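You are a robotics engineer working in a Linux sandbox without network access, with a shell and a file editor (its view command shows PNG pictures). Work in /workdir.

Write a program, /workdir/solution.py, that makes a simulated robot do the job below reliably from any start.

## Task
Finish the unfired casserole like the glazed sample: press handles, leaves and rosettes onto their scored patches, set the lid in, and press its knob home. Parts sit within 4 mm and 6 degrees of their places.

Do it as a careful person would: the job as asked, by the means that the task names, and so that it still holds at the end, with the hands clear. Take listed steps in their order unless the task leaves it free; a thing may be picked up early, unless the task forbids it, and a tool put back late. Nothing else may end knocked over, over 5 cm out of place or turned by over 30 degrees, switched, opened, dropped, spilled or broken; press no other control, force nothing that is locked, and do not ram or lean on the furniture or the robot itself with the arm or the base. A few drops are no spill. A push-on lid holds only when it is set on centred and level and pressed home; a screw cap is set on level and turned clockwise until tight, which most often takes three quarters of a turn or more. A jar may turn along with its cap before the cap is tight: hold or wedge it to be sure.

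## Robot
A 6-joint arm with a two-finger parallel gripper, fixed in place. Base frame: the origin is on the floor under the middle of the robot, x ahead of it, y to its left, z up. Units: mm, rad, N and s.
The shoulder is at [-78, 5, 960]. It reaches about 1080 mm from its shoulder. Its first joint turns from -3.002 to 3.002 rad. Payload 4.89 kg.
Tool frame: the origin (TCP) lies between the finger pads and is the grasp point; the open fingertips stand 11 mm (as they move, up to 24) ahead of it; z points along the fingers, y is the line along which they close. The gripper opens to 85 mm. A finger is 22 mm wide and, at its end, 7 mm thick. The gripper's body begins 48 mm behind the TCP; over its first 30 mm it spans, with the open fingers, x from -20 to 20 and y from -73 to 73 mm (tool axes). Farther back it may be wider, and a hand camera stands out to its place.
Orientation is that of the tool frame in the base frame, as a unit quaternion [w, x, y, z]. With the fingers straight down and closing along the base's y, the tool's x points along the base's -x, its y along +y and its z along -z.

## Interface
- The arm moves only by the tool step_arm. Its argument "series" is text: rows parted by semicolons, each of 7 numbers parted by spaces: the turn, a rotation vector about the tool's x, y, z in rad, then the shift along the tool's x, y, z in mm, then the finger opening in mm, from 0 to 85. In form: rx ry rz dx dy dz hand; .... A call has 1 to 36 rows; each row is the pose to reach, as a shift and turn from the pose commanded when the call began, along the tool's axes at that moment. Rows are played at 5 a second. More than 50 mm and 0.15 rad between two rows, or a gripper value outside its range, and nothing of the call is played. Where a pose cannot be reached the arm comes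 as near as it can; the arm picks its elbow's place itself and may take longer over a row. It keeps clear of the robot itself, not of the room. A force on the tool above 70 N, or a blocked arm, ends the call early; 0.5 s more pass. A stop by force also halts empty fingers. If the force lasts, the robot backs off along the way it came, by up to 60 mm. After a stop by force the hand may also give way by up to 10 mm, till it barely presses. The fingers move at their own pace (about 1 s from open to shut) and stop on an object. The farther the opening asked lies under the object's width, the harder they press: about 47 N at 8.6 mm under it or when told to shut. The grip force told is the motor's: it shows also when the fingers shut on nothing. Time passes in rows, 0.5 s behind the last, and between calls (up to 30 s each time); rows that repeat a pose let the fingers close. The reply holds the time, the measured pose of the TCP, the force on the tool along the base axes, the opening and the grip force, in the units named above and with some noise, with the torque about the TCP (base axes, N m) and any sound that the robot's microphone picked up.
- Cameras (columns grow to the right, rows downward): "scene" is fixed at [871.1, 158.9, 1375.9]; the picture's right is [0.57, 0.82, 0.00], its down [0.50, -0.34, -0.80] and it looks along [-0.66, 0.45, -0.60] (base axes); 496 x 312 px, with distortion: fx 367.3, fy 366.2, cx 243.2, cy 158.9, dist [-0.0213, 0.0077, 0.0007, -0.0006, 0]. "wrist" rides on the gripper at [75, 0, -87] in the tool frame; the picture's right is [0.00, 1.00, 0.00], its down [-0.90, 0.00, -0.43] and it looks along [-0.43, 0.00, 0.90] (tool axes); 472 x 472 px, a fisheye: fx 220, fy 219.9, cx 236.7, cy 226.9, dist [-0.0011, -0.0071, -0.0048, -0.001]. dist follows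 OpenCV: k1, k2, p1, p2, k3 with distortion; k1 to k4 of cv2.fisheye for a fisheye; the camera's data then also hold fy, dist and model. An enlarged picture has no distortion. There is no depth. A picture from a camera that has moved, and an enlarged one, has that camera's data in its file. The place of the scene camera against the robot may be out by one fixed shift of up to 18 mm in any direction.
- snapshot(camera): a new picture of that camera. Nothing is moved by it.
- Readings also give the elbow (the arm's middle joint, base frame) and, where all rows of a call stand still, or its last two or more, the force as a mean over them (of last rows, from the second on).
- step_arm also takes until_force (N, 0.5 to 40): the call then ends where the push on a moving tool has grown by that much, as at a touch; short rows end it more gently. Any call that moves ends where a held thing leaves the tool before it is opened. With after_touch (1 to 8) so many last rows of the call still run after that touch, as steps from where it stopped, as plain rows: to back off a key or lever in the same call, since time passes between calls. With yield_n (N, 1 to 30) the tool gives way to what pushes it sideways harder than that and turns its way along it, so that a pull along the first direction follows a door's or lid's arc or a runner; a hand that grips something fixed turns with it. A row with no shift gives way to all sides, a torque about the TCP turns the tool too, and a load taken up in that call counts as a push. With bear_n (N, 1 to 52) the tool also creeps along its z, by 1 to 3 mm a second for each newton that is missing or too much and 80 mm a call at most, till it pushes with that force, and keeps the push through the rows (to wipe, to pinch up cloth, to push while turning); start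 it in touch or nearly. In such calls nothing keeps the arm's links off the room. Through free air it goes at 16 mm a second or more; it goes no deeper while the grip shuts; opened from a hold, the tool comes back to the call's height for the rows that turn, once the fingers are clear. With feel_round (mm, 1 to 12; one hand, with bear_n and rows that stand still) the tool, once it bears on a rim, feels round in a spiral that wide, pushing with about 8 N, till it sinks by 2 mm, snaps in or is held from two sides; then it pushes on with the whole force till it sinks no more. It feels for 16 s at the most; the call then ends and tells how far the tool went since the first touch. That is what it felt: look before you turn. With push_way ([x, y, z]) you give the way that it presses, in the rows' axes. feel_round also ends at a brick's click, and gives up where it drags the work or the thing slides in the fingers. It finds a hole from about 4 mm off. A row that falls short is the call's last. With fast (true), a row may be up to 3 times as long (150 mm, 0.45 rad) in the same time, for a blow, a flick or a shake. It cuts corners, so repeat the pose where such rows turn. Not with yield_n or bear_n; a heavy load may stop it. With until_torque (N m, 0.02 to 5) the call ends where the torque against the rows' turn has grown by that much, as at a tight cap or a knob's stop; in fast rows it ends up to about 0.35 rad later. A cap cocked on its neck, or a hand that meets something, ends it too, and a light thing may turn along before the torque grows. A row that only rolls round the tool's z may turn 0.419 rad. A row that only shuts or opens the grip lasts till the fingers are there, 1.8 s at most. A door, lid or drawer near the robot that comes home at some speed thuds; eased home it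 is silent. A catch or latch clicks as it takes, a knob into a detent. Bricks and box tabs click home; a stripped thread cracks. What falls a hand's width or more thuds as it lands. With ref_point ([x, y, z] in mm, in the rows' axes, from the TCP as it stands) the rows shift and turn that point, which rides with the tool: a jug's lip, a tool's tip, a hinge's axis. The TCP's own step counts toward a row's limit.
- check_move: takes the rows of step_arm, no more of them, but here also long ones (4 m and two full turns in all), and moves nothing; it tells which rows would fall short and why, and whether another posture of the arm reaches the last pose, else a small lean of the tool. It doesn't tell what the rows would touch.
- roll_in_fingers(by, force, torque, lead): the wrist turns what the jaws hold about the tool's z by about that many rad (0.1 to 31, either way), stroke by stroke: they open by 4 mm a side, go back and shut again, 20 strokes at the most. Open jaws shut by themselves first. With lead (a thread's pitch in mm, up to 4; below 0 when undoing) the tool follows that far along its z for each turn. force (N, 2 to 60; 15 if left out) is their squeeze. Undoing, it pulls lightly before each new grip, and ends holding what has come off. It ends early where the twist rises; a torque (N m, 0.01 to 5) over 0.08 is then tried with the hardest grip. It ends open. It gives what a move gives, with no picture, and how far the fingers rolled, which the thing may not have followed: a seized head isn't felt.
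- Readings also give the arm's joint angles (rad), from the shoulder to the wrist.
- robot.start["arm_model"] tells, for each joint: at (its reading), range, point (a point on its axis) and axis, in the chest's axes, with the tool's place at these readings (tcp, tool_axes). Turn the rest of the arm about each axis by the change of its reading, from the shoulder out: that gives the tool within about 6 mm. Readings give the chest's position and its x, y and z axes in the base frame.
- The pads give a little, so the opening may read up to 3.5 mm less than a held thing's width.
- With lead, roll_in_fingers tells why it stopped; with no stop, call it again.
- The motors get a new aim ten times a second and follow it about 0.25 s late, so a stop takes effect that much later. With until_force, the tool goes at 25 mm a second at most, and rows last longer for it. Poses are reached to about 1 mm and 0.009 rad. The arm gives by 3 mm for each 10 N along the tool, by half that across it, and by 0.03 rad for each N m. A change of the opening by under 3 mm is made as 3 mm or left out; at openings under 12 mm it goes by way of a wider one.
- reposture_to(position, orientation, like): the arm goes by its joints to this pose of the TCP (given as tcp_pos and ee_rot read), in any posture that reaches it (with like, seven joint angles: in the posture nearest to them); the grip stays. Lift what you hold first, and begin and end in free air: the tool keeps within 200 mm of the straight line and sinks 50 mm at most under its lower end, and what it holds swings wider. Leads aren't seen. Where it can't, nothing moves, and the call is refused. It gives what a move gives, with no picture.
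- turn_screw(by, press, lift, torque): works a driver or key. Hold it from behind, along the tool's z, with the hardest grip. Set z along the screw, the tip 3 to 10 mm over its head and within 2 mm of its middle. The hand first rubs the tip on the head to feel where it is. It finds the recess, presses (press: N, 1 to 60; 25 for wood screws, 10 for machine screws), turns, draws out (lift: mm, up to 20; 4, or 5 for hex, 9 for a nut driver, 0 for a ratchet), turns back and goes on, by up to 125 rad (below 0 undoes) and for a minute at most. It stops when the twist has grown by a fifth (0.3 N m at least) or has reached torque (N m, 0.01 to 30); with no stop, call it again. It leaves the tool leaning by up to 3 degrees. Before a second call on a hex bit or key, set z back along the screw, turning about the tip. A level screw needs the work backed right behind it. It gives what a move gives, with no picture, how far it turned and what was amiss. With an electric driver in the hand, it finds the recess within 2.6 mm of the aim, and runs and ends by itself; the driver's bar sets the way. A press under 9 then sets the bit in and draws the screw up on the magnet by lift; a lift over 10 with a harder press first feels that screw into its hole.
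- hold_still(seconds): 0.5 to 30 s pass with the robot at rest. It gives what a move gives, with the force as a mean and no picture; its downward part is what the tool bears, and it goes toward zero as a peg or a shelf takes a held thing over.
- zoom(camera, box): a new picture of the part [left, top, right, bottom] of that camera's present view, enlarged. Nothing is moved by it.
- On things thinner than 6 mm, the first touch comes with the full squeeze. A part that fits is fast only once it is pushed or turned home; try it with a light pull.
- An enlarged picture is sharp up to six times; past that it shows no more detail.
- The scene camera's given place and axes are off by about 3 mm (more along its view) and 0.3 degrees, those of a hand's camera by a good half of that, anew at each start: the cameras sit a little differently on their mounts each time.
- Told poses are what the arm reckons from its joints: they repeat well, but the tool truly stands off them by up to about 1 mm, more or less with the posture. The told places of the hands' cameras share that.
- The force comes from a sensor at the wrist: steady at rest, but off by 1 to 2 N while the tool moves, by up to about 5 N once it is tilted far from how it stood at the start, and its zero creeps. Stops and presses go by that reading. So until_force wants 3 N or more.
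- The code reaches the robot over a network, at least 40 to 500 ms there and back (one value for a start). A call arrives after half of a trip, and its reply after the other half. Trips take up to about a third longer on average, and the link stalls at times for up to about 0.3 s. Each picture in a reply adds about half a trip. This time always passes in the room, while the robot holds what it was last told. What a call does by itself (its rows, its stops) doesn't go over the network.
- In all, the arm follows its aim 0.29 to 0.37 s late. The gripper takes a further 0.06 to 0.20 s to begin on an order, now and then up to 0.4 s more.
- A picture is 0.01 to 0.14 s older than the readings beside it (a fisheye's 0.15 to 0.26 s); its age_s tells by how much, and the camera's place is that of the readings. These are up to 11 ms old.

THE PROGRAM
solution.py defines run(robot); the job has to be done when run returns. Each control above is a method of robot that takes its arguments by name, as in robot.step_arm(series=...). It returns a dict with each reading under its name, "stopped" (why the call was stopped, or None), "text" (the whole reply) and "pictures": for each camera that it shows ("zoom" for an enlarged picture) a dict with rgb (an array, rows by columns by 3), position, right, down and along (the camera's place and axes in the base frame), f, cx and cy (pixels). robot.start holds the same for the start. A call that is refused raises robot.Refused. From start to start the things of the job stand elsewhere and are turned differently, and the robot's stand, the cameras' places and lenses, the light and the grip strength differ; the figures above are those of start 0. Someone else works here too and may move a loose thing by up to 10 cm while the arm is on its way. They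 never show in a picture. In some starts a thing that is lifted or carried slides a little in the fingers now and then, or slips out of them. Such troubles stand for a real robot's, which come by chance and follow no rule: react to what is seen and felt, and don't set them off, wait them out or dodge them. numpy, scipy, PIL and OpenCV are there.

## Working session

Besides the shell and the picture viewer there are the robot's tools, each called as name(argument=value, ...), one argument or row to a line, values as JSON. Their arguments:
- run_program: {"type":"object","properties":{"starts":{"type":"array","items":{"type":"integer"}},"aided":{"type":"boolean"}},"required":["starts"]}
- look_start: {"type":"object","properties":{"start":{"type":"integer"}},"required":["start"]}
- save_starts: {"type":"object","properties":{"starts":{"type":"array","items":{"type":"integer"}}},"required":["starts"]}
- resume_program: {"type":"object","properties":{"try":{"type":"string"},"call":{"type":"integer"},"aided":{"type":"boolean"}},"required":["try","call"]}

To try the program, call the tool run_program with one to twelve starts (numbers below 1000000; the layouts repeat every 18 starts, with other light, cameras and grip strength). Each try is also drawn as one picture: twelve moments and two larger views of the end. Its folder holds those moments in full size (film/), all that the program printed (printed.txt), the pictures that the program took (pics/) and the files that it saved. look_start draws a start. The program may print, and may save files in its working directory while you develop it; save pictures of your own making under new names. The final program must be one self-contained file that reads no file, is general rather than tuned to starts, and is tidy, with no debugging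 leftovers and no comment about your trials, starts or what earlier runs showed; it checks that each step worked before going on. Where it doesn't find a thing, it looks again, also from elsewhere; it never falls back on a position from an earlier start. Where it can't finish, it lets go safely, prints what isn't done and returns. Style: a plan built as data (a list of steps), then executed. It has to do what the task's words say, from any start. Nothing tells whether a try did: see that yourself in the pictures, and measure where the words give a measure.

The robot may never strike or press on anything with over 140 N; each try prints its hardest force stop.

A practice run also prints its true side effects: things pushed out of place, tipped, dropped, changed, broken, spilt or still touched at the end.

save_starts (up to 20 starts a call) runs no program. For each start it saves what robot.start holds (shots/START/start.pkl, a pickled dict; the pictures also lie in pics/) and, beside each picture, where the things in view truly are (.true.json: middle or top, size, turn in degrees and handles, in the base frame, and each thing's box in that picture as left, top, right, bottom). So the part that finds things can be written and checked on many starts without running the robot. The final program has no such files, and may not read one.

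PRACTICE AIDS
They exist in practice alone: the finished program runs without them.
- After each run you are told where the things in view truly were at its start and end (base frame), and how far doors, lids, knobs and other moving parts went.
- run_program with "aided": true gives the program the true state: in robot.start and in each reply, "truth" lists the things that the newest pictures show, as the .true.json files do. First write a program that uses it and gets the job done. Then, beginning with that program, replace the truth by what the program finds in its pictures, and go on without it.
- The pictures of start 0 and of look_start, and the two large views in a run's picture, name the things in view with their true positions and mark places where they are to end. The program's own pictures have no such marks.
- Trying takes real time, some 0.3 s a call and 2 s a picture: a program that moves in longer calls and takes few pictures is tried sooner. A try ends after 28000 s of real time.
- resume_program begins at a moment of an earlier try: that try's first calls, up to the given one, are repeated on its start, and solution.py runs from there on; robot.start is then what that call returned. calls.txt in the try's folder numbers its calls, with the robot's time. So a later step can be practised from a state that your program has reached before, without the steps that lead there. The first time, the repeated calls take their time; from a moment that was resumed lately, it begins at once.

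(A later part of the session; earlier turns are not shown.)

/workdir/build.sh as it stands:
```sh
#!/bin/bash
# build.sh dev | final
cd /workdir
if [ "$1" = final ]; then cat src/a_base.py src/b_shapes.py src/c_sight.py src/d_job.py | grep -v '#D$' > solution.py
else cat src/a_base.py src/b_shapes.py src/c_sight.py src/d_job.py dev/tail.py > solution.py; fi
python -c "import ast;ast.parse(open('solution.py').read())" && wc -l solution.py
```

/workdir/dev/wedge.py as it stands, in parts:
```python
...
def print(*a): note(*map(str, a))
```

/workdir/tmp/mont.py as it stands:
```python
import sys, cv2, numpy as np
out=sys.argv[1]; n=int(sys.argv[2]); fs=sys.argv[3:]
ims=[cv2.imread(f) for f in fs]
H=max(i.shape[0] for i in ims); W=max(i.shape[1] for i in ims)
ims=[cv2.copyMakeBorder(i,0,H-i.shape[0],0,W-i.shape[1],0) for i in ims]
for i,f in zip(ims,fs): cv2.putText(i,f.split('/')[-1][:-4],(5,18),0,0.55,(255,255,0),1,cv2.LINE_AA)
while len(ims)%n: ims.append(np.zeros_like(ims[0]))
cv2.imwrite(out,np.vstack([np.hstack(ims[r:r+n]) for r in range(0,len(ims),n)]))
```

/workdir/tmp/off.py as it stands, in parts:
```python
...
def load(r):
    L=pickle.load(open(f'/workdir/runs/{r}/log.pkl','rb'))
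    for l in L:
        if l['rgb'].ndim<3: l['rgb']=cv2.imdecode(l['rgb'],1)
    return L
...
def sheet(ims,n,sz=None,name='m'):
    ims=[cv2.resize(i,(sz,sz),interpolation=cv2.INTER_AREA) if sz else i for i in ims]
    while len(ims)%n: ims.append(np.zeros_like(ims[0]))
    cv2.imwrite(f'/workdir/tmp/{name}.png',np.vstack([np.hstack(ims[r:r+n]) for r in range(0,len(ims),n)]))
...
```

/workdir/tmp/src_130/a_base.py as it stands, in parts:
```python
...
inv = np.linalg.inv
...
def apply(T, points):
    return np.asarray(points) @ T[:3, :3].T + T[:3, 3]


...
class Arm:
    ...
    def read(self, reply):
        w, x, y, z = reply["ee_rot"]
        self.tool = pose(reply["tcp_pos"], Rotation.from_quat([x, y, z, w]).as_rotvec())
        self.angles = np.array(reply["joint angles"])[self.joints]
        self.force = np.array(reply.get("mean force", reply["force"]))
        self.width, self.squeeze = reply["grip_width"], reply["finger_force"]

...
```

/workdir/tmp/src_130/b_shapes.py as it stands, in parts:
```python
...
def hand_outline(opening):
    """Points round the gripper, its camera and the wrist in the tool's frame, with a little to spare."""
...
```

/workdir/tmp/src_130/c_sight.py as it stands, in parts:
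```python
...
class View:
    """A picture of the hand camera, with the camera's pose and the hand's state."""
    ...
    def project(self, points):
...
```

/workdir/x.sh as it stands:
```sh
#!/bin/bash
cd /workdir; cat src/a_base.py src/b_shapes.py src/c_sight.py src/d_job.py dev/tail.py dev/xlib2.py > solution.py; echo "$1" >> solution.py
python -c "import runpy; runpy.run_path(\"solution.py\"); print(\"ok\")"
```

run_program(
  starts=[7001,7002,7003,7004,7005,7006,7007,7008,7009],
)

```text
start 7001: the program ran to its end; ended at 771 s after 355 calls; force stops 0; side effects: none; picture: runs/138_start7001/film.png
truly, at the start (base frame, mm): loop handle middle [508.0, 531.0, 780.0], turned 48.0 degrees; loop handle middle [567.0, 477.0, 780.0], turned 48.0 degrees; clay leaf middle [454.0, 472.0, 769.0], turned -42.0 degrees; clay leaf middle [513.0, 418.0, 769.0], turned -42.0 degrees; clay rosette middle [400.0, 413.0, 769.0], turned -42.0 degrees; clay rosette middle [459.0, 359.0, 769.0], turned -42.0 degrees; knobless lid middle [253.0, 905.0, 757.0], turned 64.0 degrees; clay knob middle [187.0, 683.0, 754.0], turned -138.0 degrees; unfired casserole middle [350.0, 640.0, 803.0], turned -45.0 degrees; slate slab middle [484.0, 445.0, 752.0], turned -42.0 degrees; pink witness cone middle [23.0, 829.0, 774.0], turned -45.0 degrees; white witness cone middle [-3.0, 803.0, 774.0], turned -45.0 degrees; yellow witness cone middle [48.0, 854.0, 774.0], turned -45.0 degrees; dark cone rack middle [21.0, 827.0, 748.0], turned 45.0 degrees
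truly, at the end (base frame, mm): loop handle middle [413.0, 571.0, 843.0], turned 44.0 degrees; loop handle middle [276.0, 711.0, 843.0], turned 44.0 degrees; clay leaf middle [255.0, 654.0, 836.0], turned 81.0 degrees; clay leaf middle [359.0, 552.0, 836.0], turned 9.0 degrees; clay rosette middle [264.0, 600.0, 836.0], turned 27.0 degrees; clay rosette middle [304.0, 560.0, 836.0], turned 62.0 degrees; knobless lid middle [345.0, 641.0, 873.0], turned 48.0 degrees; clay knob middle [345.0, 641.0, 893.0], turned -95.0 degrees; unfired casserole middle [345.0, 641.0, 803.0], turned -45.0 degrees; slate slab middle [484.0, 445.0, 752.0], turned -42.0 degrees; glazed sample middle [491.0, 951.0, 929.0], turned -45.0 degrees
truly, parts that move: brown carton left top flap turns from 90 (shut) to 0 (open) degrees: 0 at the start, 0 to 0 on the way, 0 at the end; brown carton left wall turns from 90 (shut) to 0 (open) degrees: 2 at the start, 2 to 2 on the way, 2 at the end; brown carton left bottom flap turns from 90 (shut) to 0 (open) degrees: 0 at the start, 0 to 0 on the way, 0 at the end; brown carton front bottom flap turns from 90 (shut) to 0 (open) degrees: 0 at the start, 0 to 0 on the way, 0 at the end
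press on the second leaf: the leaf is not where it was
The casserole is finished.

start 7002: the program ran to its end; ended at 622 s after 276 calls; force stops 0; side effects: none; picture: runs/138_start7002/film.png
truly, at the start (base frame, mm): loop handle middle [552.0, 565.0, 780.0], turned 46.0 degrees; loop handle middle [609.0, 509.0, 780.0], turned 46.0 degrees; clay leaf middle [496.0, 508.0, 769.0], turned -44.0 degrees; clay leaf middle [553.0, 452.0, 769.0], turned -44.0 degrees; clay rosette middle [440.0, 451.0, 769.0], turned -44.0 degrees; clay rosette middle [497.0, 395.0, 769.0], turned -44.0 degrees; knobless lid middle [312.0, 963.0, 757.0], turned -47.0 degrees; clay knob middle [166.0, 647.0, 754.0], turned -64.0 degrees
truly, at the end (base frame, mm): loop handle middle [453.0, 607.0, 844.0], turned 46.0 degrees; loop handle middle [313.0, 745.0, 843.0], turned 46.0 degrees; clay leaf middle [293.0, 688.0, 835.0], turned -98.0 degrees; clay leaf middle [399.0, 587.0, 837.0], turned 10.0 degrees; clay rosette middle [344.0, 594.0, 836.0], turned 64.0 degrees; clay rosette middle [302.0, 634.0, 836.0], turned 28.0 degrees; knobless lid middle [383.0, 675.0, 873.0], turned -60.0 degrees; clay knob middle [383.0, 675.0, 893.0], turned -78.0 degrees; unfired casserole middle [383.0, 676.0, 803.0], turned -44.0 degrees; slate slab middle [525.0, 480.0, 752.0], turned -44.0 degrees; glazed sample middle [527.0, 986.0, 929.0], turned -45.0 degrees
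truly, parts that move: brown carton left wall turns from 90 (shut) to 0 (open) degrees: 2 at the start, 2 to 2 on the way, 2 at the end
The casserole is finished.

start 7003: the program ran to its end; ended at 551 s after 279 calls; force stops 0; side effects: none; picture: runs/138_start7003/film.png
truly, at the start (base frame, mm): loop handle middle [456.0, 619.0, 780.0], turned 45.0 degrees; loop handle middle [513.0, 562.0, 780.0], turned 45.0 degrees; clay leaf middle [400.0, 562.0, 769.0], turned -45.0 degrees; clay leaf middle [456.0, 506.0, 769.0], turned -45.0 degrees; clay rosette middle [343.0, 506.0, 769.0], turned -45.0 degrees; clay rosette middle [400.0, 449.0, 769.0], turned -45.0 degrees; knobless lid middle [158.0, 972.0, 757.0], turned 125.0 degrees; clay knob middle [91.0, 802.0, 754.0], turned 90.0 degrees; unfired casserole middle [279.0, 711.0, 803.0], turned -45.0 degrees; slate slab middle [428.0, 534.0, 752.0], turned -45.0 degrees
truly, at the end (base frame, mm): loop handle middle [211.0, 782.0, 843.0], turned 45.0 degrees; loop handle middle [347.0, 641.0, 844.0], turned 45.0 degrees; clay leaf middle [293.0, 622.0, 836.0], turned -171.0 degrees; clay leaf middle [190.0, 725.0, 836.0], turned -99.0 degrees; clay rosette middle [198.0, 669.0, 835.0], turned 27.0 degrees; clay rosette middle [238.0, 630.0, 835.0], turned 63.0 degrees; knobless lid middle [278.0, 710.0, 873.0], turned 110.0 degrees; clay knob middle [278.0, 710.0, 893.0], turned 74.0 degrees; unfired casserole middle [279.0, 711.0, 803.0], turned -45.0 degrees; slate slab middle [428.0, 534.0, 752.0], turned -45.0 degrees; glazed sample middle [421.0, 1022.0, 929.0], turned -45.0 degrees
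truly, parts that move: brown carton left top flap turns from 90 (shut) to 0 (open) degrees: 0 at the start, 0 to 0 on the way, 0 at the end; brown carton left wall turns from 90 (shut) to 0 (open) degrees: 2 at the start, 2 to 2 on the way, 2 at the end; brown carton front top flap turns from 90 (shut) to 0 (open) degrees: 0 at the start, 0 to 0 on the way, 0 at the end; brown carton left bottom flap turns from 90 (shut) to 0 (open) degrees: 0 at the start, 0 to 0 on the way, 0 at the end; brown carton front bottom flap turns from 90 (shut) to 0 (open) degrees: 0 at the start, 0 to 0 on the way, 0 at the end
The casserole is finished.

start 7004: the program ran to its end; ended at 668 s after 293 calls; force stops 0; side effects: none; picture: runs/138_start7004/film.png
truly, at the start (base frame, mm): loop handle middle [603.0, 555.0, 780.0], turned 45.0 degrees; loop handle middle [659.0, 499.0, 780.0], turned 45.0 degrees; clay leaf middle [546.0, 499.0, 769.0], turned -45.0 degrees; clay leaf middle [603.0, 442.0, 769.0], turned -45.0 degrees; clay rosette middle [490.0, 442.0, 769.0], turned -45.0 degrees; clay rosette middle [546.0, 386.0, 769.0], turned -45.0 degrees; knobless lid middle [229.0, 756.0, 757.0], turned -74.0 degrees; clay knob middle [130.0, 658.0, 754.0], turned 113.0 degrees; unfired casserole middle [385.0, 605.0, 803.0], turned -45.0 degrees; slate slab middle [575.0, 470.0, 752.0], turned -45.0 degrees
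truly, at the end (base frame, mm): loop handle middle [452.0, 535.0, 844.0], turned 45.0 degrees; loop handle middle [314.0, 674.0, 843.0], turned 45.0 degrees; clay leaf middle [294.0, 618.0, 836.0], turned -99.0 degrees; clay leaf middle [398.0, 515.0, 836.0], turned 9.0 degrees; clay rosette middle [342.0, 524.0, 836.0], turned -119.0 degrees; clay rosette middle [302.0, 562.0, 835.0], turned 27.0 degrees; knobless lid middle [383.0, 604.0, 873.0], turned -89.0 degrees; clay knob middle [383.0, 604.0, 893.0], turned 98.0 degrees; unfired casserole middle [383.0, 604.0, 803.0], turned -45.0 degrees; slate slab middle [575.0, 470.0, 752.0], turned -45.0 degrees; glazed sample middle [527.0, 916.0, 929.0], turned -45.0 degrees
truly, parts that move: brown carton left top flap turns from 90 (shut) to 0 (open) degrees: 0 at the start, 0 to 0 on the way, 0 at the end; brown carton left wall turns from 90 (shut) to 0 (open) degrees: 2 at the start, 2 to 2 on the way, 2 at the end; brown carton front top flap turns from 90 (shut) to 0 (open) degrees: 0 at the start, 0 to 0 on the way, 0 at the end; brown carton left bottom flap turns from 90 (shut) to 0 (open) degrees: 0 at the start, 0 to 0 on the way, 0 at the end
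press the knob home: the knob is not where it was
The casserole is finished.

start 7005: the program ran to its end; ended at 871 s after 400 calls; force stops 1, the hardest at 70 N; side effects: none; picture: runs/138_start7005/film.png
truly, at the start (base frame, mm): loop handle middle [491.0, 531.0, 780.0], turned 47.0 degrees; loop handle middle [549.0, 476.0, 780.0], turned 47.0 degrees; clay leaf middle [436.0, 473.0, 769.0], turned -43.0 degrees; clay leaf middle [494.0, 418.0, 769.0], turned -43.0 degrees; clay rosette middle [381.0, 414.0, 769.0], turned -43.0 degrees; clay rosette middle [439.0, 360.0, 769.0], turned -43.0 degrees; knobless lid middle [178.0, 781.0, 757.0], turned 127.0 degrees; clay knob middle [242.0, 463.0, 754.0], turned 2.0 degrees; slate slab middle [465.0, 445.0, 752.0], turned -43.0 degrees; unfired casserole middle [315.0, 605.0, 803.0], turned -45.0 degrees; red tape gun middle [633.0, 271.0, 769.0], turned 55.0 degrees
truly, at the end (base frame, mm): loop handle middle [382.0, 535.0, 844.0], turned 45.0 degrees; loop handle middle [243.0, 673.0, 844.0], turned 45.0 degrees; clay leaf middle [224.0, 618.0, 836.0], turned -99.0 degrees; clay leaf middle [327.0, 515.0, 836.0], turned 9.0 degrees; clay rosette middle [271.0, 523.0, 836.0], turned 63.0 degrees; clay rosette middle [232.0, 563.0, 836.0], turned -153.0 degrees; knobless lid middle [313.0, 604.0, 873.0], turned 111.0 degrees; clay knob middle [313.0, 604.0, 893.0], turned 19.0 degrees; unfired casserole middle [313.0, 604.0, 803.0], turned -45.0 degrees; slate slab middle [465.0, 445.0, 752.0], turned -43.0 degrees; glazed sample middle [456.0, 916.0, 929.0], turned -45.0 degrees
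truly, parts that move: brown carton left top flap turns from 90 (shut) to 0 (open) degrees: 0 at the start, 0 to 0 on the way, 0 at the end; brown carton left wall turns from 90 (shut) to 0 (open) degrees: 2 at the start, 2 to 2 on the way, 2 at the end
press on the first rosette: it slipped out of the fingers
press on the second rosette: the fingers met something beside the rosette
The casserole is finished.

start 7006: the program ran to its end; ended at 554 s after 284 calls; force stops 0; side effects: none; picture: runs/138_start7006/film.png
truly, at the start (base frame, mm): loop handle middle [580.0, 536.0, 780.0], turned 41.0 degrees; loop handle middle [631.0, 475.0, 780.0], turned 41.0 degrees; clay leaf middle [519.0, 484.0, 769.0], turned -49.0 degrees; clay leaf middle [571.0, 423.0, 769.0], turned -49.0 degrees; clay rosette middle [458.0, 432.0, 769.0], turned -49.0 degrees; clay rosette middle [510.0, 371.0, 769.0], turned -49.0 degrees; knobless lid middle [273.0, 820.0, 757.0], turned -163.0 degrees; clay knob middle [195.0, 584.0, 754.0], turned -146.0 degrees; white witness cone middle [33.0, 768.0, 774.0], turned -45.0 degrees; pink witness cone middle [58.0, 794.0, 774.0], turned -45.0 degrees; dark cone rack middle [57.0, 792.0, 748.0], turned 45.0 degrees; yellow witness cone middle [84.0, 819.0, 774.0], turned -45.0 degrees; three-point stilt middle [-44.0, 840.0, 746.0], turned -45.0 degrees
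truly, at the end (base frame, mm): loop handle middle [314.0, 673.0, 842.0], turned 45.0 degrees; loop handle middle [455.0, 535.0, 842.0], turned 45.0 degrees; clay leaf middle [295.0, 617.0, 835.0], turned -99.0 degrees; clay leaf middle [399.0, 515.0, 835.0], turned 9.0 degrees; clay rosette middle [303.0, 562.0, 834.0], turned 28.0 degrees; clay rosette middle [343.0, 523.0, 834.0], turned -118.0 degrees; knobless lid middle [384.0, 604.0, 871.0], turned 179.0 degrees; clay knob middle [384.0, 604.0, 891.0], turned -161.0 degrees; unfired casserole middle [384.0, 604.0, 802.0], turned -45.0 degrees; slate slab middle [545.0, 453.0, 752.0], turned -49.0 degrees; glazed sample middle [527.0, 916.0, 929.0], turned -45.0 degrees
truly, parts that move: brown carton left top flap turns from 90 (shut) to 0 (open) degrees: 0 at the start, 0 to 0 on the way, 0 at the end; brown carton left wall turns from 90 (shut) to 0 (open) degrees: 2 at the start, 2 to 2 on the way, 2 at the end; brown carton left bottom flap turns from 90 (shut) to 0 (open) degrees: 0 at the start, 0 to 0 on the way, 0 at the end
The casserole is finished.

start 7007: the program ran to its end; ended at 865 s after 436 calls; force stops 0; side effects: none; picture: runs/138_start7007/film.png
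truly, at the start (base frame, mm): loop handle middle [559.0, 577.0, 780.0], turned 45.0 degrees; loop handle middle [615.0, 521.0, 780.0], turned 45.0 degrees; clay leaf middle [502.0, 521.0, 769.0], turned -45.0 degrees; clay leaf middle [558.0, 464.0, 769.0], turned -45.0 degrees; clay rosette middle [445.0, 465.0, 769.0], turned -45.0 degrees; clay rosette middle [502.0, 408.0, 769.0], turned -45.0 degrees; knobless lid middle [204.0, 827.0, 757.0], turned -85.0 degrees; clay knob middle [282.0, 475.0, 754.0], turned -115.0 degrees; white witness cone middle [-3.0, 803.0, 774.0], turned -45.0 degrees; pink witness cone middle [23.0, 829.0, 774.0], turned -45.0 degrees; dark cone rack middle [21.0, 827.0, 748.0], turned 45.0 degrees
truly, at the end (base frame, mm): loop handle middle [279.0, 709.0, 844.0], turned 45.0 degrees; loop handle middle [418.0, 570.0, 843.0], turned 45.0 degrees; clay leaf middle [362.0, 550.0, 836.0], turned -171.0 degrees; clay leaf middle [258.0, 652.0, 836.0], turned 81.0 degrees; clay rosette middle [267.0, 597.0, 835.0], turned 27.0 degrees; clay rosette middle [306.0, 558.0, 835.0], turned 64.0 degrees; knobless lid middle [347.0, 639.0, 873.0], turned -100.0 degrees; clay knob middle [347.0, 639.0, 893.0], turned -100.0 degrees; unfired casserole middle [348.0, 639.0, 803.0], turned -45.0 degrees; slate slab middle [530.0, 493.0, 752.0], turned -45.0 degrees; glazed sample middle [491.0, 951.0, 929.0], turned -45.0 degrees
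truly, parts that move: brown carton left wall turns from 90 (shut) to 0 (open) degrees: 2 at the start, 2 to 2 on the way, 2 at the end
press on the second leaf: it slipped out of the fingers
press on the second leaf: it slipped out of the fingers
The casserole is finished.

start 7008: the program ran to its end; ended at 603 s after 284 calls; force stops 0; side effects: none; picture: runs/138_start7008/film.png
truly, at the start (base frame, mm): loop handle middle [346.0, 592.0, 780.0], turned 49.0 degrees; loop handle middle [407.0, 540.0, 780.0], turned 49.0 degrees; clay leaf middle [294.0, 531.0, 769.0], turned -41.0 degrees; clay leaf middle [355.0, 479.0, 769.0], turned -41.0 degrees; clay rosette middle [242.0, 471.0, 769.0], turned -41.0 degrees; clay rosette middle [303.0, 418.0, 769.0], turned -41.0 degrees; knobless lid middle [75.0, 887.0, 757.0], turned 58.0 degrees; clay knob middle [-133.0, 759.0, 754.0], turned -142.0 degrees; unfired casserole middle [173.0, 675.0, 803.0], turned -45.0 degrees; white witness cone middle [-179.0, 839.0, 774.0], turned -45.0 degrees; pink witness cone middle [-154.0, 864.0, 774.0], turned -45.0 degrees; dark cone rack middle [-156.0, 863.0, 748.0], turned 45.0 degrees; yellow witness cone middle [-129.0, 890.0, 774.0], turned -45.0 degrees
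truly, at the end (base frame, mm): loop handle middle [240.0, 606.0, 844.0], turned 45.0 degrees; loop handle middle [101.0, 744.0, 844.0], turned 45.0 degrees; clay leaf middle [82.0, 688.0, 836.0], turned -99.0 degrees; clay leaf middle [184.0, 586.0, 836.0], turned -171.0 degrees; clay rosette middle [91.0, 633.0, 836.0], turned 27.0 degrees; clay rosette middle [130.0, 595.0, 836.0], turned 63.0 degrees; knobless lid middle [172.0, 675.0, 873.0], turned 42.0 degrees; clay knob middle [172.0, 675.0, 893.0], turned -155.0 degrees; unfired casserole middle [171.0, 675.0, 803.0], turned -45.0 degrees; slate slab middle [325.0, 505.0, 752.0], turned -41.0 degrees; glazed sample middle [315.0, 986.0, 929.0], turned -45.0 degrees
truly, parts that move: brown carton left top flap turns from 90 (shut) to 0 (open) degrees: 0 at the start, 0 to 0 on the way, 0 at the end; brown carton left wall turns from 90 (shut) to 0 (open) degrees: 2 at the start, 2 to 2 on the way, 2 at the end; brown carton left bottom flap turns from 90 (shut) to 0 (open) degrees: 0 at the start, 0 to 0 on the way, 0 at the end
press the knob home: the knob is not where it was
The casserole is finished.

start 7009: the program ran to its end; ended at 564 s after 279 calls; force stops 0; side effects: none; picture: runs/138_start7009/film.png
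truly, at the start (base frame, mm): loop handle middle [449.0, 559.0, 780.0], turned 51.0 degrees; loop handle middle [512.0, 508.0, 780.0], turned 51.0 degrees; clay leaf middle [399.0, 496.0, 769.0], turned -39.0 degrees; clay leaf middle [461.0, 446.0, 769.0], turned -39.0 degrees; clay rosette middle [349.0, 434.0, 769.0], turned -39.0 degrees; clay rosette middle [411.0, 384.0, 769.0], turned -39.0 degrees; knobless lid middle [243.0, 919.0, 757.0], turned 118.0 degrees; clay knob middle [142.0, 728.0, 754.0], turned 5.0 degrees; white witness cone middle [-38.0, 839.0, 774.0], turned -45.0 degrees; pink witness cone middle [-13.0, 864.0, 774.0], turned -45.0 degrees; dark cone rack middle [-14.0, 863.0, 748.0], turned 45.0 degrees
truly, at the end (base frame, mm): loop handle middle [381.0, 604.0, 844.0], turned 45.0 degrees; loop handle middle [243.0, 744.0, 843.0], turned 45.0 degrees; clay leaf middle [223.0, 688.0, 836.0], turned -99.0 degrees; clay leaf middle [326.0, 585.0, 836.0], turned 9.0 degrees; clay rosette middle [270.0, 593.0, 835.0], turned 62.0 degrees; clay rosette middle [231.0, 634.0, 836.0], turned 26.0 degrees; knobless lid middle [312.0, 674.0, 873.0], turned 103.0 degrees; clay knob middle [312.0, 674.0, 893.0], turned -10.0 degrees; unfired casserole middle [312.0, 674.0, 803.0], turned -45.0 degrees; slate slab middle [430.0, 471.0, 752.0], turned -39.0 degrees; glazed sample middle [456.0, 986.0, 929.0], turned -45.0 degrees
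truly, parts that move: brown carton left top flap turns from 90 (shut) to 0 (open) degrees: 0 at the start, 0 to 0 on the way, 0 at the end; brown carton left wall turns from 90 (shut) to 0 (open) degrees: 2 at the start, 2 to 2 on the way, 2 at the end; brown carton left bottom flap turns from 90 (shut) to 0 (open) degrees: 0 at the start, 0 to 0 on the way, 0 at the end; brown carton front bottom flap turns from 90 (shut) to 0 (open) degrees: 0 at the start, 0 to 0 on the way, 0 at the end
The casserole is finished.
```

```bash
cd /workdir && D=runs/138_start7005; awk 'NR>=150 && NR<=290 {printf "%s:%s%s ", $1,$2,($4=="zoom"?"z":"")}' $D/calls.txt; echo; python - <<'EOF'
import glob,cv2,numpy as np,json
D='/workdir/runs/138_start7005'
calls=[int(l.split()[0]) for l in open(D+'/calls.txt') if 'zoom' in l]
fs=sorted(glob.glob(D+'/pics/*_zoom.png')); print(len(calls),len(fs))
ims=[]
for c,f in zip(calls,fs):
    if 195<=c<=290:
        im=cv2.resize(cv2.imread(f),(210,210),interpolation=cv2.INTER_AREA); cv2.putText(im,f"c{c} {f.split('/')[-1][:3]}",(4,16),0,.55,(255,255,0),1,cv2.LINE_AA); ims.append(im)
while len(ims)%8: ims.append(0*ims[0])
cv2.imwrite('/workdir/tmp/m.png',np.vstack([np.hstack(ims[i:i+8]) for i in range(0,len(ims),8)]))
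EOF
```

```text
150:332.9z 151:333.4z 152:338.5 153:338.8z 154:339.3z 155:345.1 156:345.4z 157:346.0z 158:351.1 159:351.4z 160:354.3 161:354.6z 162:357.4 163:365.6 164:367.7 165:368.0z 166:369.6 167:371.1 168:375.2 169:376.7 170:377.0z 171:377.5z 172:379.3 173:381.8 174:383.3 175:383.6z 176:384.1z 177:385.7 178:388.2 179:389.7 180:397.9 181:399.8 182:400.0z 183:400.6z 184:407.1 185:407.4z 186:408.1z 187:410.2z 188:410.6z 189:411.1z 190:411.5z 191:412.0z 192:416.6 193:416.9z 194:417.7z 195:418.2z 196:418.6z 197:419.1z 198:419.7z 199:420.2z 200:420.7z 201:421.2z 202:421.7z 203:422.1z 204:430.5 205:431.6 206:431.9z 207:440.2 208:444.5 209:444.8z 210:455.8 211:456.1z 212:456.8z 213:457.3z 214:457.8z 215:458.3z 216:458.8z 217:459.3z 218:459.8z 219:460.3z 220:460.8z 221:461.4z 222:464.3 223:464.6z 224:477.7 225:479.0 226:483.2 227:485.2 228:486.9 229:489.8 230:494.3 231:494.6z 232:495.1z 233:499.8 234:500.1z 235:500.6z 236:507.8 237:508.1z 238:508.7z 239:509.2z 240:511.3z 241:511.8z 242:512.2z 243:512.7z 244:513.1z 245:517.3 246:517.6z 247:518.4z 248:518.9z 249:519.4z 250:519.9z 251:520.4z 252:520.9z 253:521.5z 254:522.0z 255:522.4z 256:522.9z 257:531.2 258:532.4 259:532.7z 260:541.0 261:545.3 262:545.6z 263:557.3 264:559.8 265:560.1z 266:573.9 267:577.8 268:582.9 269:585.2 270:590.4 271:594.5 272:601.2 273:602.8 274:605.9 275:607.4 276:609.3 277:611.2 278:616.0 279:619.9 280:620.2z 281:620.9z 282:625.0 283:625.3z 284:628.2 285:628.5z 286:631.5 287:639.6 288:641.5 289:641.9z 290:643.4 
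185 185
```

View /workdir/tmp/m.png

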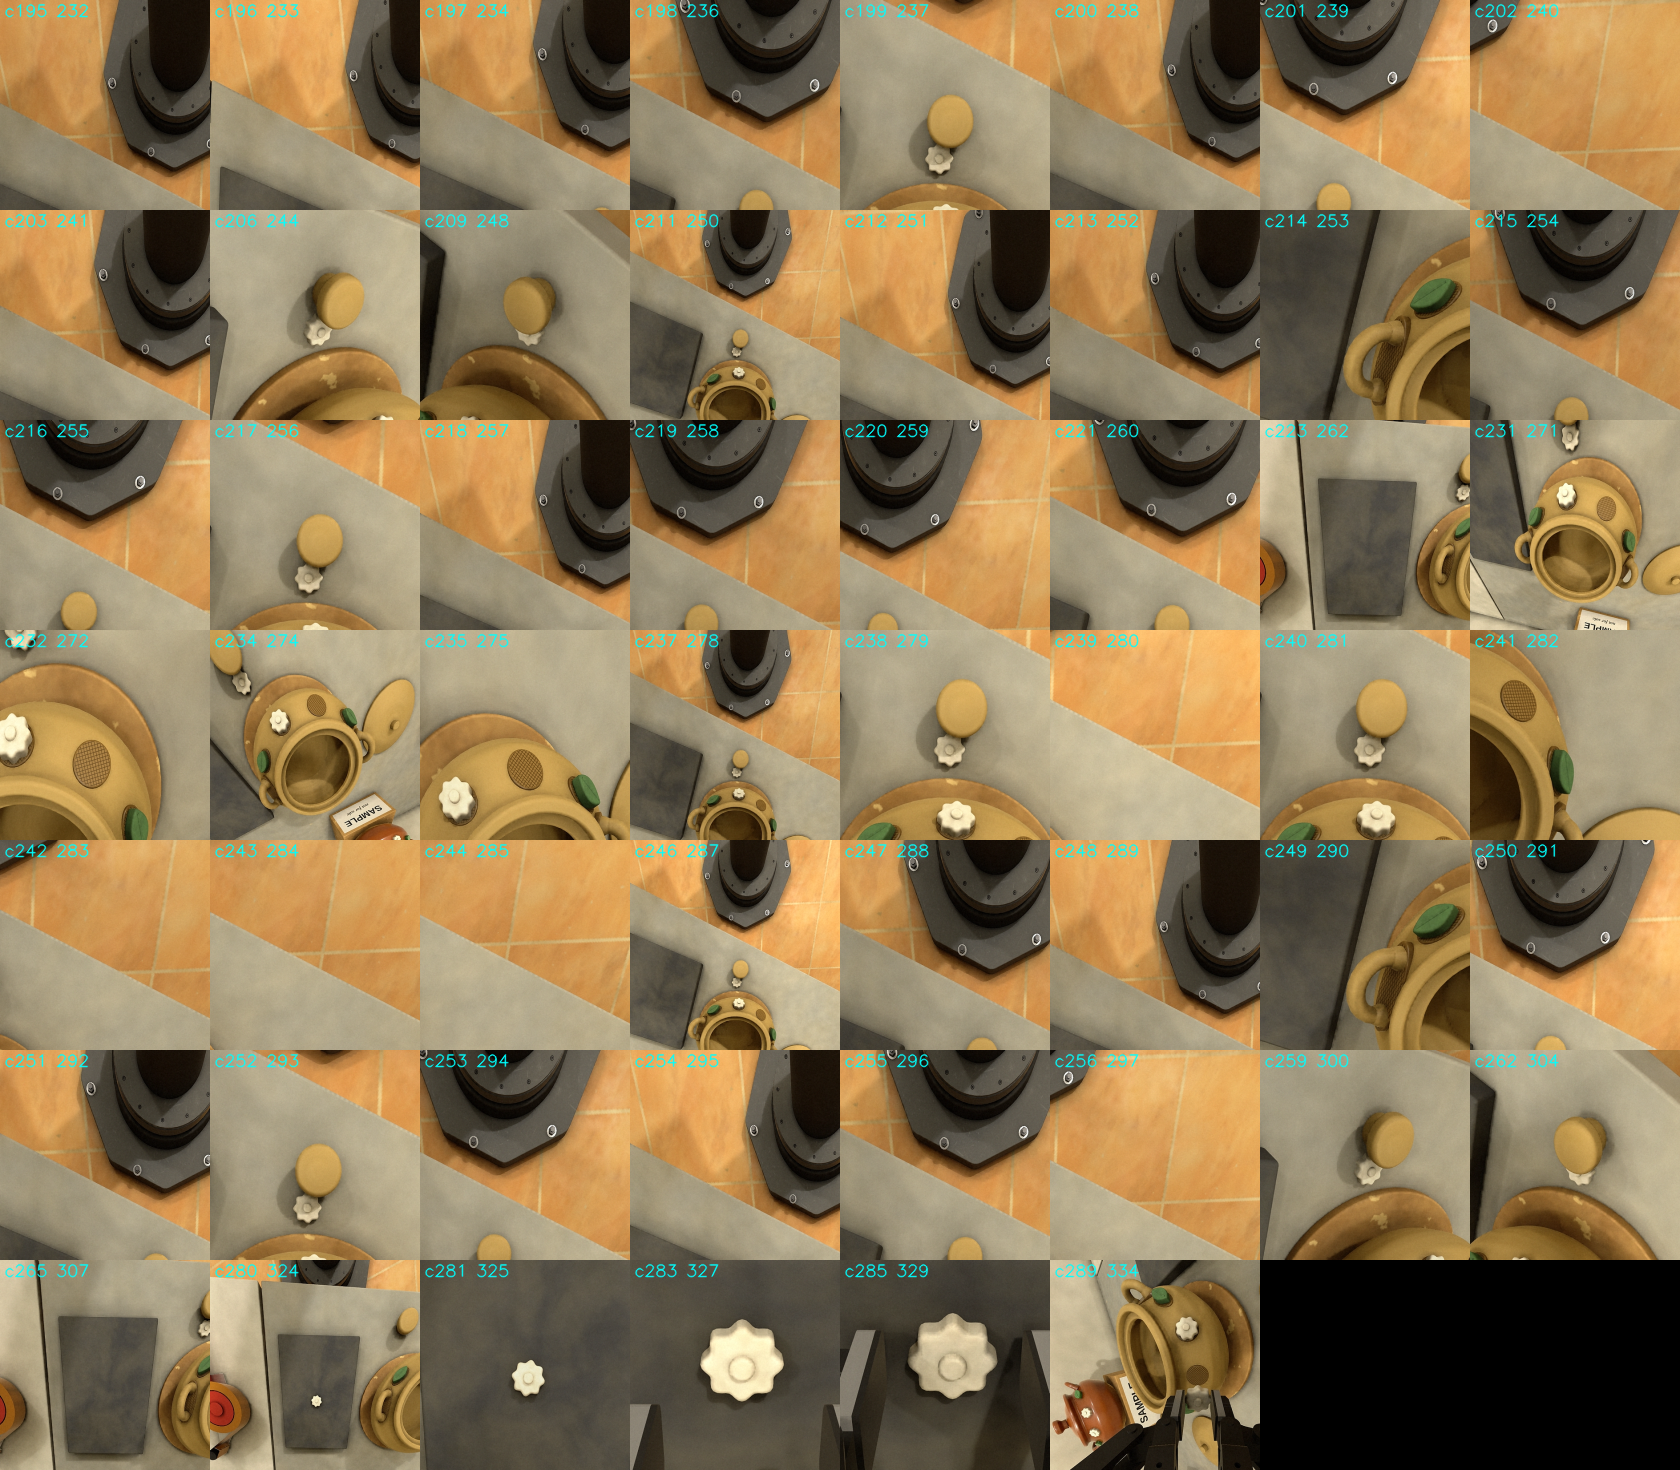

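```bash
cd /workdir && ./x.sh "
def body(j):
    s = j.robot.start; _print(s['text']); a = j.arm
    _print('lean', lean_of(a.tool), np.round(a.tool, 2)); _print(np.round(a.forward(a.angles)[2]))
    h = apply(a.tool, hand_outline(a.width)); _print('lowest', np.round(h[np.argsort(h[:, 2])[:2]]), 'camera', np.round(h[-18:].mean(0)))
    pickle.dump((a.tool, a.angles, a.width), open('st.pkl', 'wb'))
    cv2.imwrite('sc.png', j.robot.zoom(camera='scene', box=[130, 40, 400, 270])['pictures']['zoom']['rgb'][..., ::-1])
    cv2.imwrite('wr.png', s['pictures']['wrist']['rgb'][..., ::-1])
"
```

```text
ok
```

resume_program(
  try="138_start7005",
  call=226,
)

```text
start 7005: the program ran to its end; ended at 485 s after 3 calls; force stops 1, the hardest at 70 N; side effects: cas pot is still touched; picture: runs/139_start7005/film.png
truly, at the start (base frame, mm): loop handle middle [491.0, 531.0, 780.0], turned 47.0 degrees; loop handle middle [549.0, 476.0, 780.0], turned 47.0 degrees; clay leaf middle [436.0, 473.0, 769.0], turned -43.0 degrees; clay leaf middle [494.0, 418.0, 769.0], turned -43.0 degrees; clay rosette middle [381.0, 414.0, 769.0], turned -43.0 degrees; clay rosette middle [439.0, 360.0, 769.0], turned -43.0 degrees; knobless lid middle [178.0, 781.0, 757.0], turned 127.0 degrees; clay knob middle [242.0, 463.0, 754.0], turned 2.0 degrees; slate slab middle [465.0, 445.0, 752.0], turned -43.0 degrees; unfired casserole middle [315.0, 605.0, 803.0], turned -45.0 degrees; red tape gun middle [633.0, 271.0, 769.0], turned 55.0 degrees
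truly, at the end (base frame, mm): loop handle middle [383.0, 535.0, 844.0], turned 45.0 degrees; loop handle middle [244.0, 674.0, 844.0], turned 45.0 degrees; clay leaf middle [328.0, 515.0, 836.0], turned 9.0 degrees; clay rosette middle [272.0, 524.0, 836.0], turned 63.0 degrees; clay rosette middle [260.0, 484.0, 744.0], turned 115.0 degrees; knobless lid middle [178.0, 781.0, 757.0], turned 127.0 degrees; clay knob middle [242.0, 463.0, 754.0], turned 2.0 degrees; unfired casserole middle [314.0, 605.0, 803.0], turned -45.0 degrees; slate slab middle [465.0, 445.0, 752.0], turned -43.0 degrees; pink witness cone middle [-13.0, 794.0, 774.0], turned -45.0 degrees; dark cone rack middle [-14.0, 792.0, 748.0], turned 45.0 degrees; yellow witness cone middle [13.0, 819.0, 774.0], turned -45.0 degrees; red tape gun middle [633.0, 271.0, 769.0], turned 55.0 degrees
truly, parts that move: brown carton left top flap turns from 90 (shut) to 0 (open) degrees: 0 at the start, 0 to 0 on the way, 0 at the end; brown carton left wall turns from 90 (shut) to 0 (open) degrees: 2 at the start, 2 to 2 on the way, 2 at the end
t: 483.2
tcp_pos: [260.1, 485.3, 781.5]
ee_rot: [0.005, -0.408, 0.913, 0.006]
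force: [0.2, -0.6, 0.6]
wrist_torque: [0.09, 0.03, 0.0]
grip_width: 30.7
finger_force: 0.1
joint angles: [0.918, 0.44, 0.0, 2.098, 2.55, 1.566, 0.079]
elbow: [163.8, 147.8, 1345.0]
joints allow a turn about the tool's z of: [2.967, -3.142]
chest position: [0.0, -0.1, 960.3]
chest axes: [[1.0, 0.0, 0.0001], [0.0, 1.0, 0.0001], [-0.0001, -0.0001, 1.0]]
stops so far: 1, the hardest at 70 N
stopped in row 17: the force on the tool passed its limit at 70 N (the readings are from after the stop); the commanded pose is now the measured one
lean 0.8949557232612784 [[-6.700e-01 -7.400e-01  0.000e+00  2.601e+02]
 [-7.400e-01  6.700e-01  2.000e-02  4.853e+02]
 [-1.000e-02  1.000e-02 -1.000e+00  7.815e+02]
 [ 0.000e+00  0.000e+00  0.000e+00  1.000e+00]]
[[  60.   -0.  960.]
 [ -50.   84.  960.]
 [ 164.  148. 1345.]
 [ 300.  325. 1022.]
 [ 199.  402. 1022.]
 [ 260.  482.  923.]]
lowest [[270. 463. 757.]
 [264. 467. 757.]] camera [206. 423. 880.]
```

```bash
cd /workdir && D=$(ls -d runs/*_start7005 | sort -V | tail -1); python tmp/mont.py tmp/m.png 2 $D/sc.png $D/wr.png; ./build.sh final
```

```text
1524 solution.py
```

View /workdir/tmp/m.png

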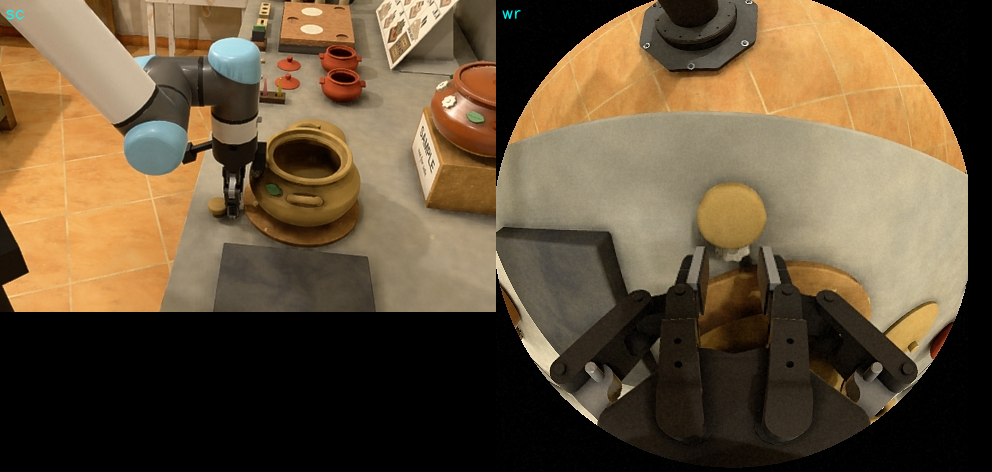

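```bash
cd /workdir && ./x.sh "
def body(j):
    a = j.arm; out = []; a.hand = 31
    def shot(box): out.append((dict(j.robot.zoom(camera='scene', box=box)['pictures']['zoom']), a.tool, a.width))
    shot([225, 100, 305, 170])
    a.move(moved(a.aim, 30 * UP), step=5); a.move(moved(a.aim, 130 * UP))
    sc = j.robot.start['pictures']['scene']; eye = np.array(sc['position']); al = np.array(sc['along'])
    P = eye + 520 * al; _print(P)
    back = level(bearing(al))
    for z, x in ((-UP, np.cross(UP, back)), (np.array(sc['down']), np.cross(UP, back)), (np.array(sc['down']), al)):
        T = frame(P, z, x) @ pose(70 * UP)
        if not a.reaches(T): _print('no'); continue
        a.travel(T); a.still(4); shot([int(sc['cx']) - 85, int(sc['cy']) - 80, int(sc['cx']) + 85, int(sc['cy']) + 80])
    pickle.dump(out, open('st.pkl', 'wb'))
"
```

```text
ok
```

resume_program(
  try="138_start7005",
  call=226,
)

```text
start 7005: the program ran to its end; ended at 510 s after 14 calls; force stops 1, the hardest at 70 N; side effects: none; picture: runs/140_start7005/film.png
truly, at the start (base frame, mm): loop handle middle [491.0, 531.0, 780.0], turned 47.0 degrees; loop handle middle [549.0, 476.0, 780.0], turned 47.0 degrees; clay leaf middle [436.0, 473.0, 769.0], turned -43.0 degrees; clay leaf middle [494.0, 418.0, 769.0], turned -43.0 degrees; clay rosette middle [381.0, 414.0, 769.0], turned -43.0 degrees; clay rosette middle [439.0, 360.0, 769.0], turned -43.0 degrees; knobless lid middle [178.0, 781.0, 757.0], turned 127.0 degrees; clay knob middle [242.0, 463.0, 754.0], turned 2.0 degrees; slate slab middle [465.0, 445.0, 752.0], turned -43.0 degrees; unfired casserole middle [315.0, 605.0, 803.0], turned -45.0 degrees; red tape gun middle [633.0, 271.0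, 769.0], turned 55.0 degrees
truly, at the end (base frame, mm): loop handle middle [383.0, 535.0, 844.0], turned 45.0 degrees; loop handle middle [244.0, 674.0, 844.0], turned 45.0 degrees; clay leaf middle [328.0, 515.0, 836.0], turned 9.0 degrees; clay rosette middle [272.0, 524.0, 836.0], turned 63.0 degrees; clay rosette middle [260.0, 484.0, 744.0], turned 115.0 degrees; knobless lid middle [178.0, 781.0, 757.0], turned 127.0 degrees; clay knob middle [242.0, 463.0, 754.0], turned 2.0 degrees; slate slab middle [465.0, 445.0, 752.0], turned -43.0 degrees; red tape gun middle [633.0, 271.0, 769.0], turned 55.0 degrees; unfired casserole middle [314.0, 605.0, 803.0], turned -45.0 degrees
[ 425.352  335.248 1060.196]
```

```bash
cd /workdir && ./build.sh final; cat > tmp/hv.py <<'EOF'
exec(open('/workdir/tmp/off.py').read().split('def tpot')[0])
D=sorted(glob.glob('/workdir/runs/140_start7005'))[-1]
ims=[]
for p,T,w in pickle.load(open(D+'/st.pkl','rb')):
    v=View(p,T,w,np.zeros(3)); k=700/p['rgb'].shape[0]; im=cv2.resize(np.ascontiguousarray(p['rgb'][...,::-1]),None,fx=k,fy=k,interpolation=cv2.INTER_CUBIC)
    im=np.uint8(255*(im/255.)**.6)
    for q in v.project(apply(T,hand_outline(w))): cv2.circle(im,tuple(np.int32((q+.5)*k)),1,(255,255,0),-1)
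    ims.append(cv2.copyMakeBorder(im[:700,:800],0,0,0,max(0,800-im.shape[1]),0)); print(apply(inv(T),v.eye))
sheet(ims,2)
EOF
python tmp/hv.py
```

```text
1524 solution.py
[ -46.6 -619.8 -611.4]
[  -0.  -403.  -398.2]
[   1.6 -519.5  -72.5]
[-520.    -2.5  -70.9]
```

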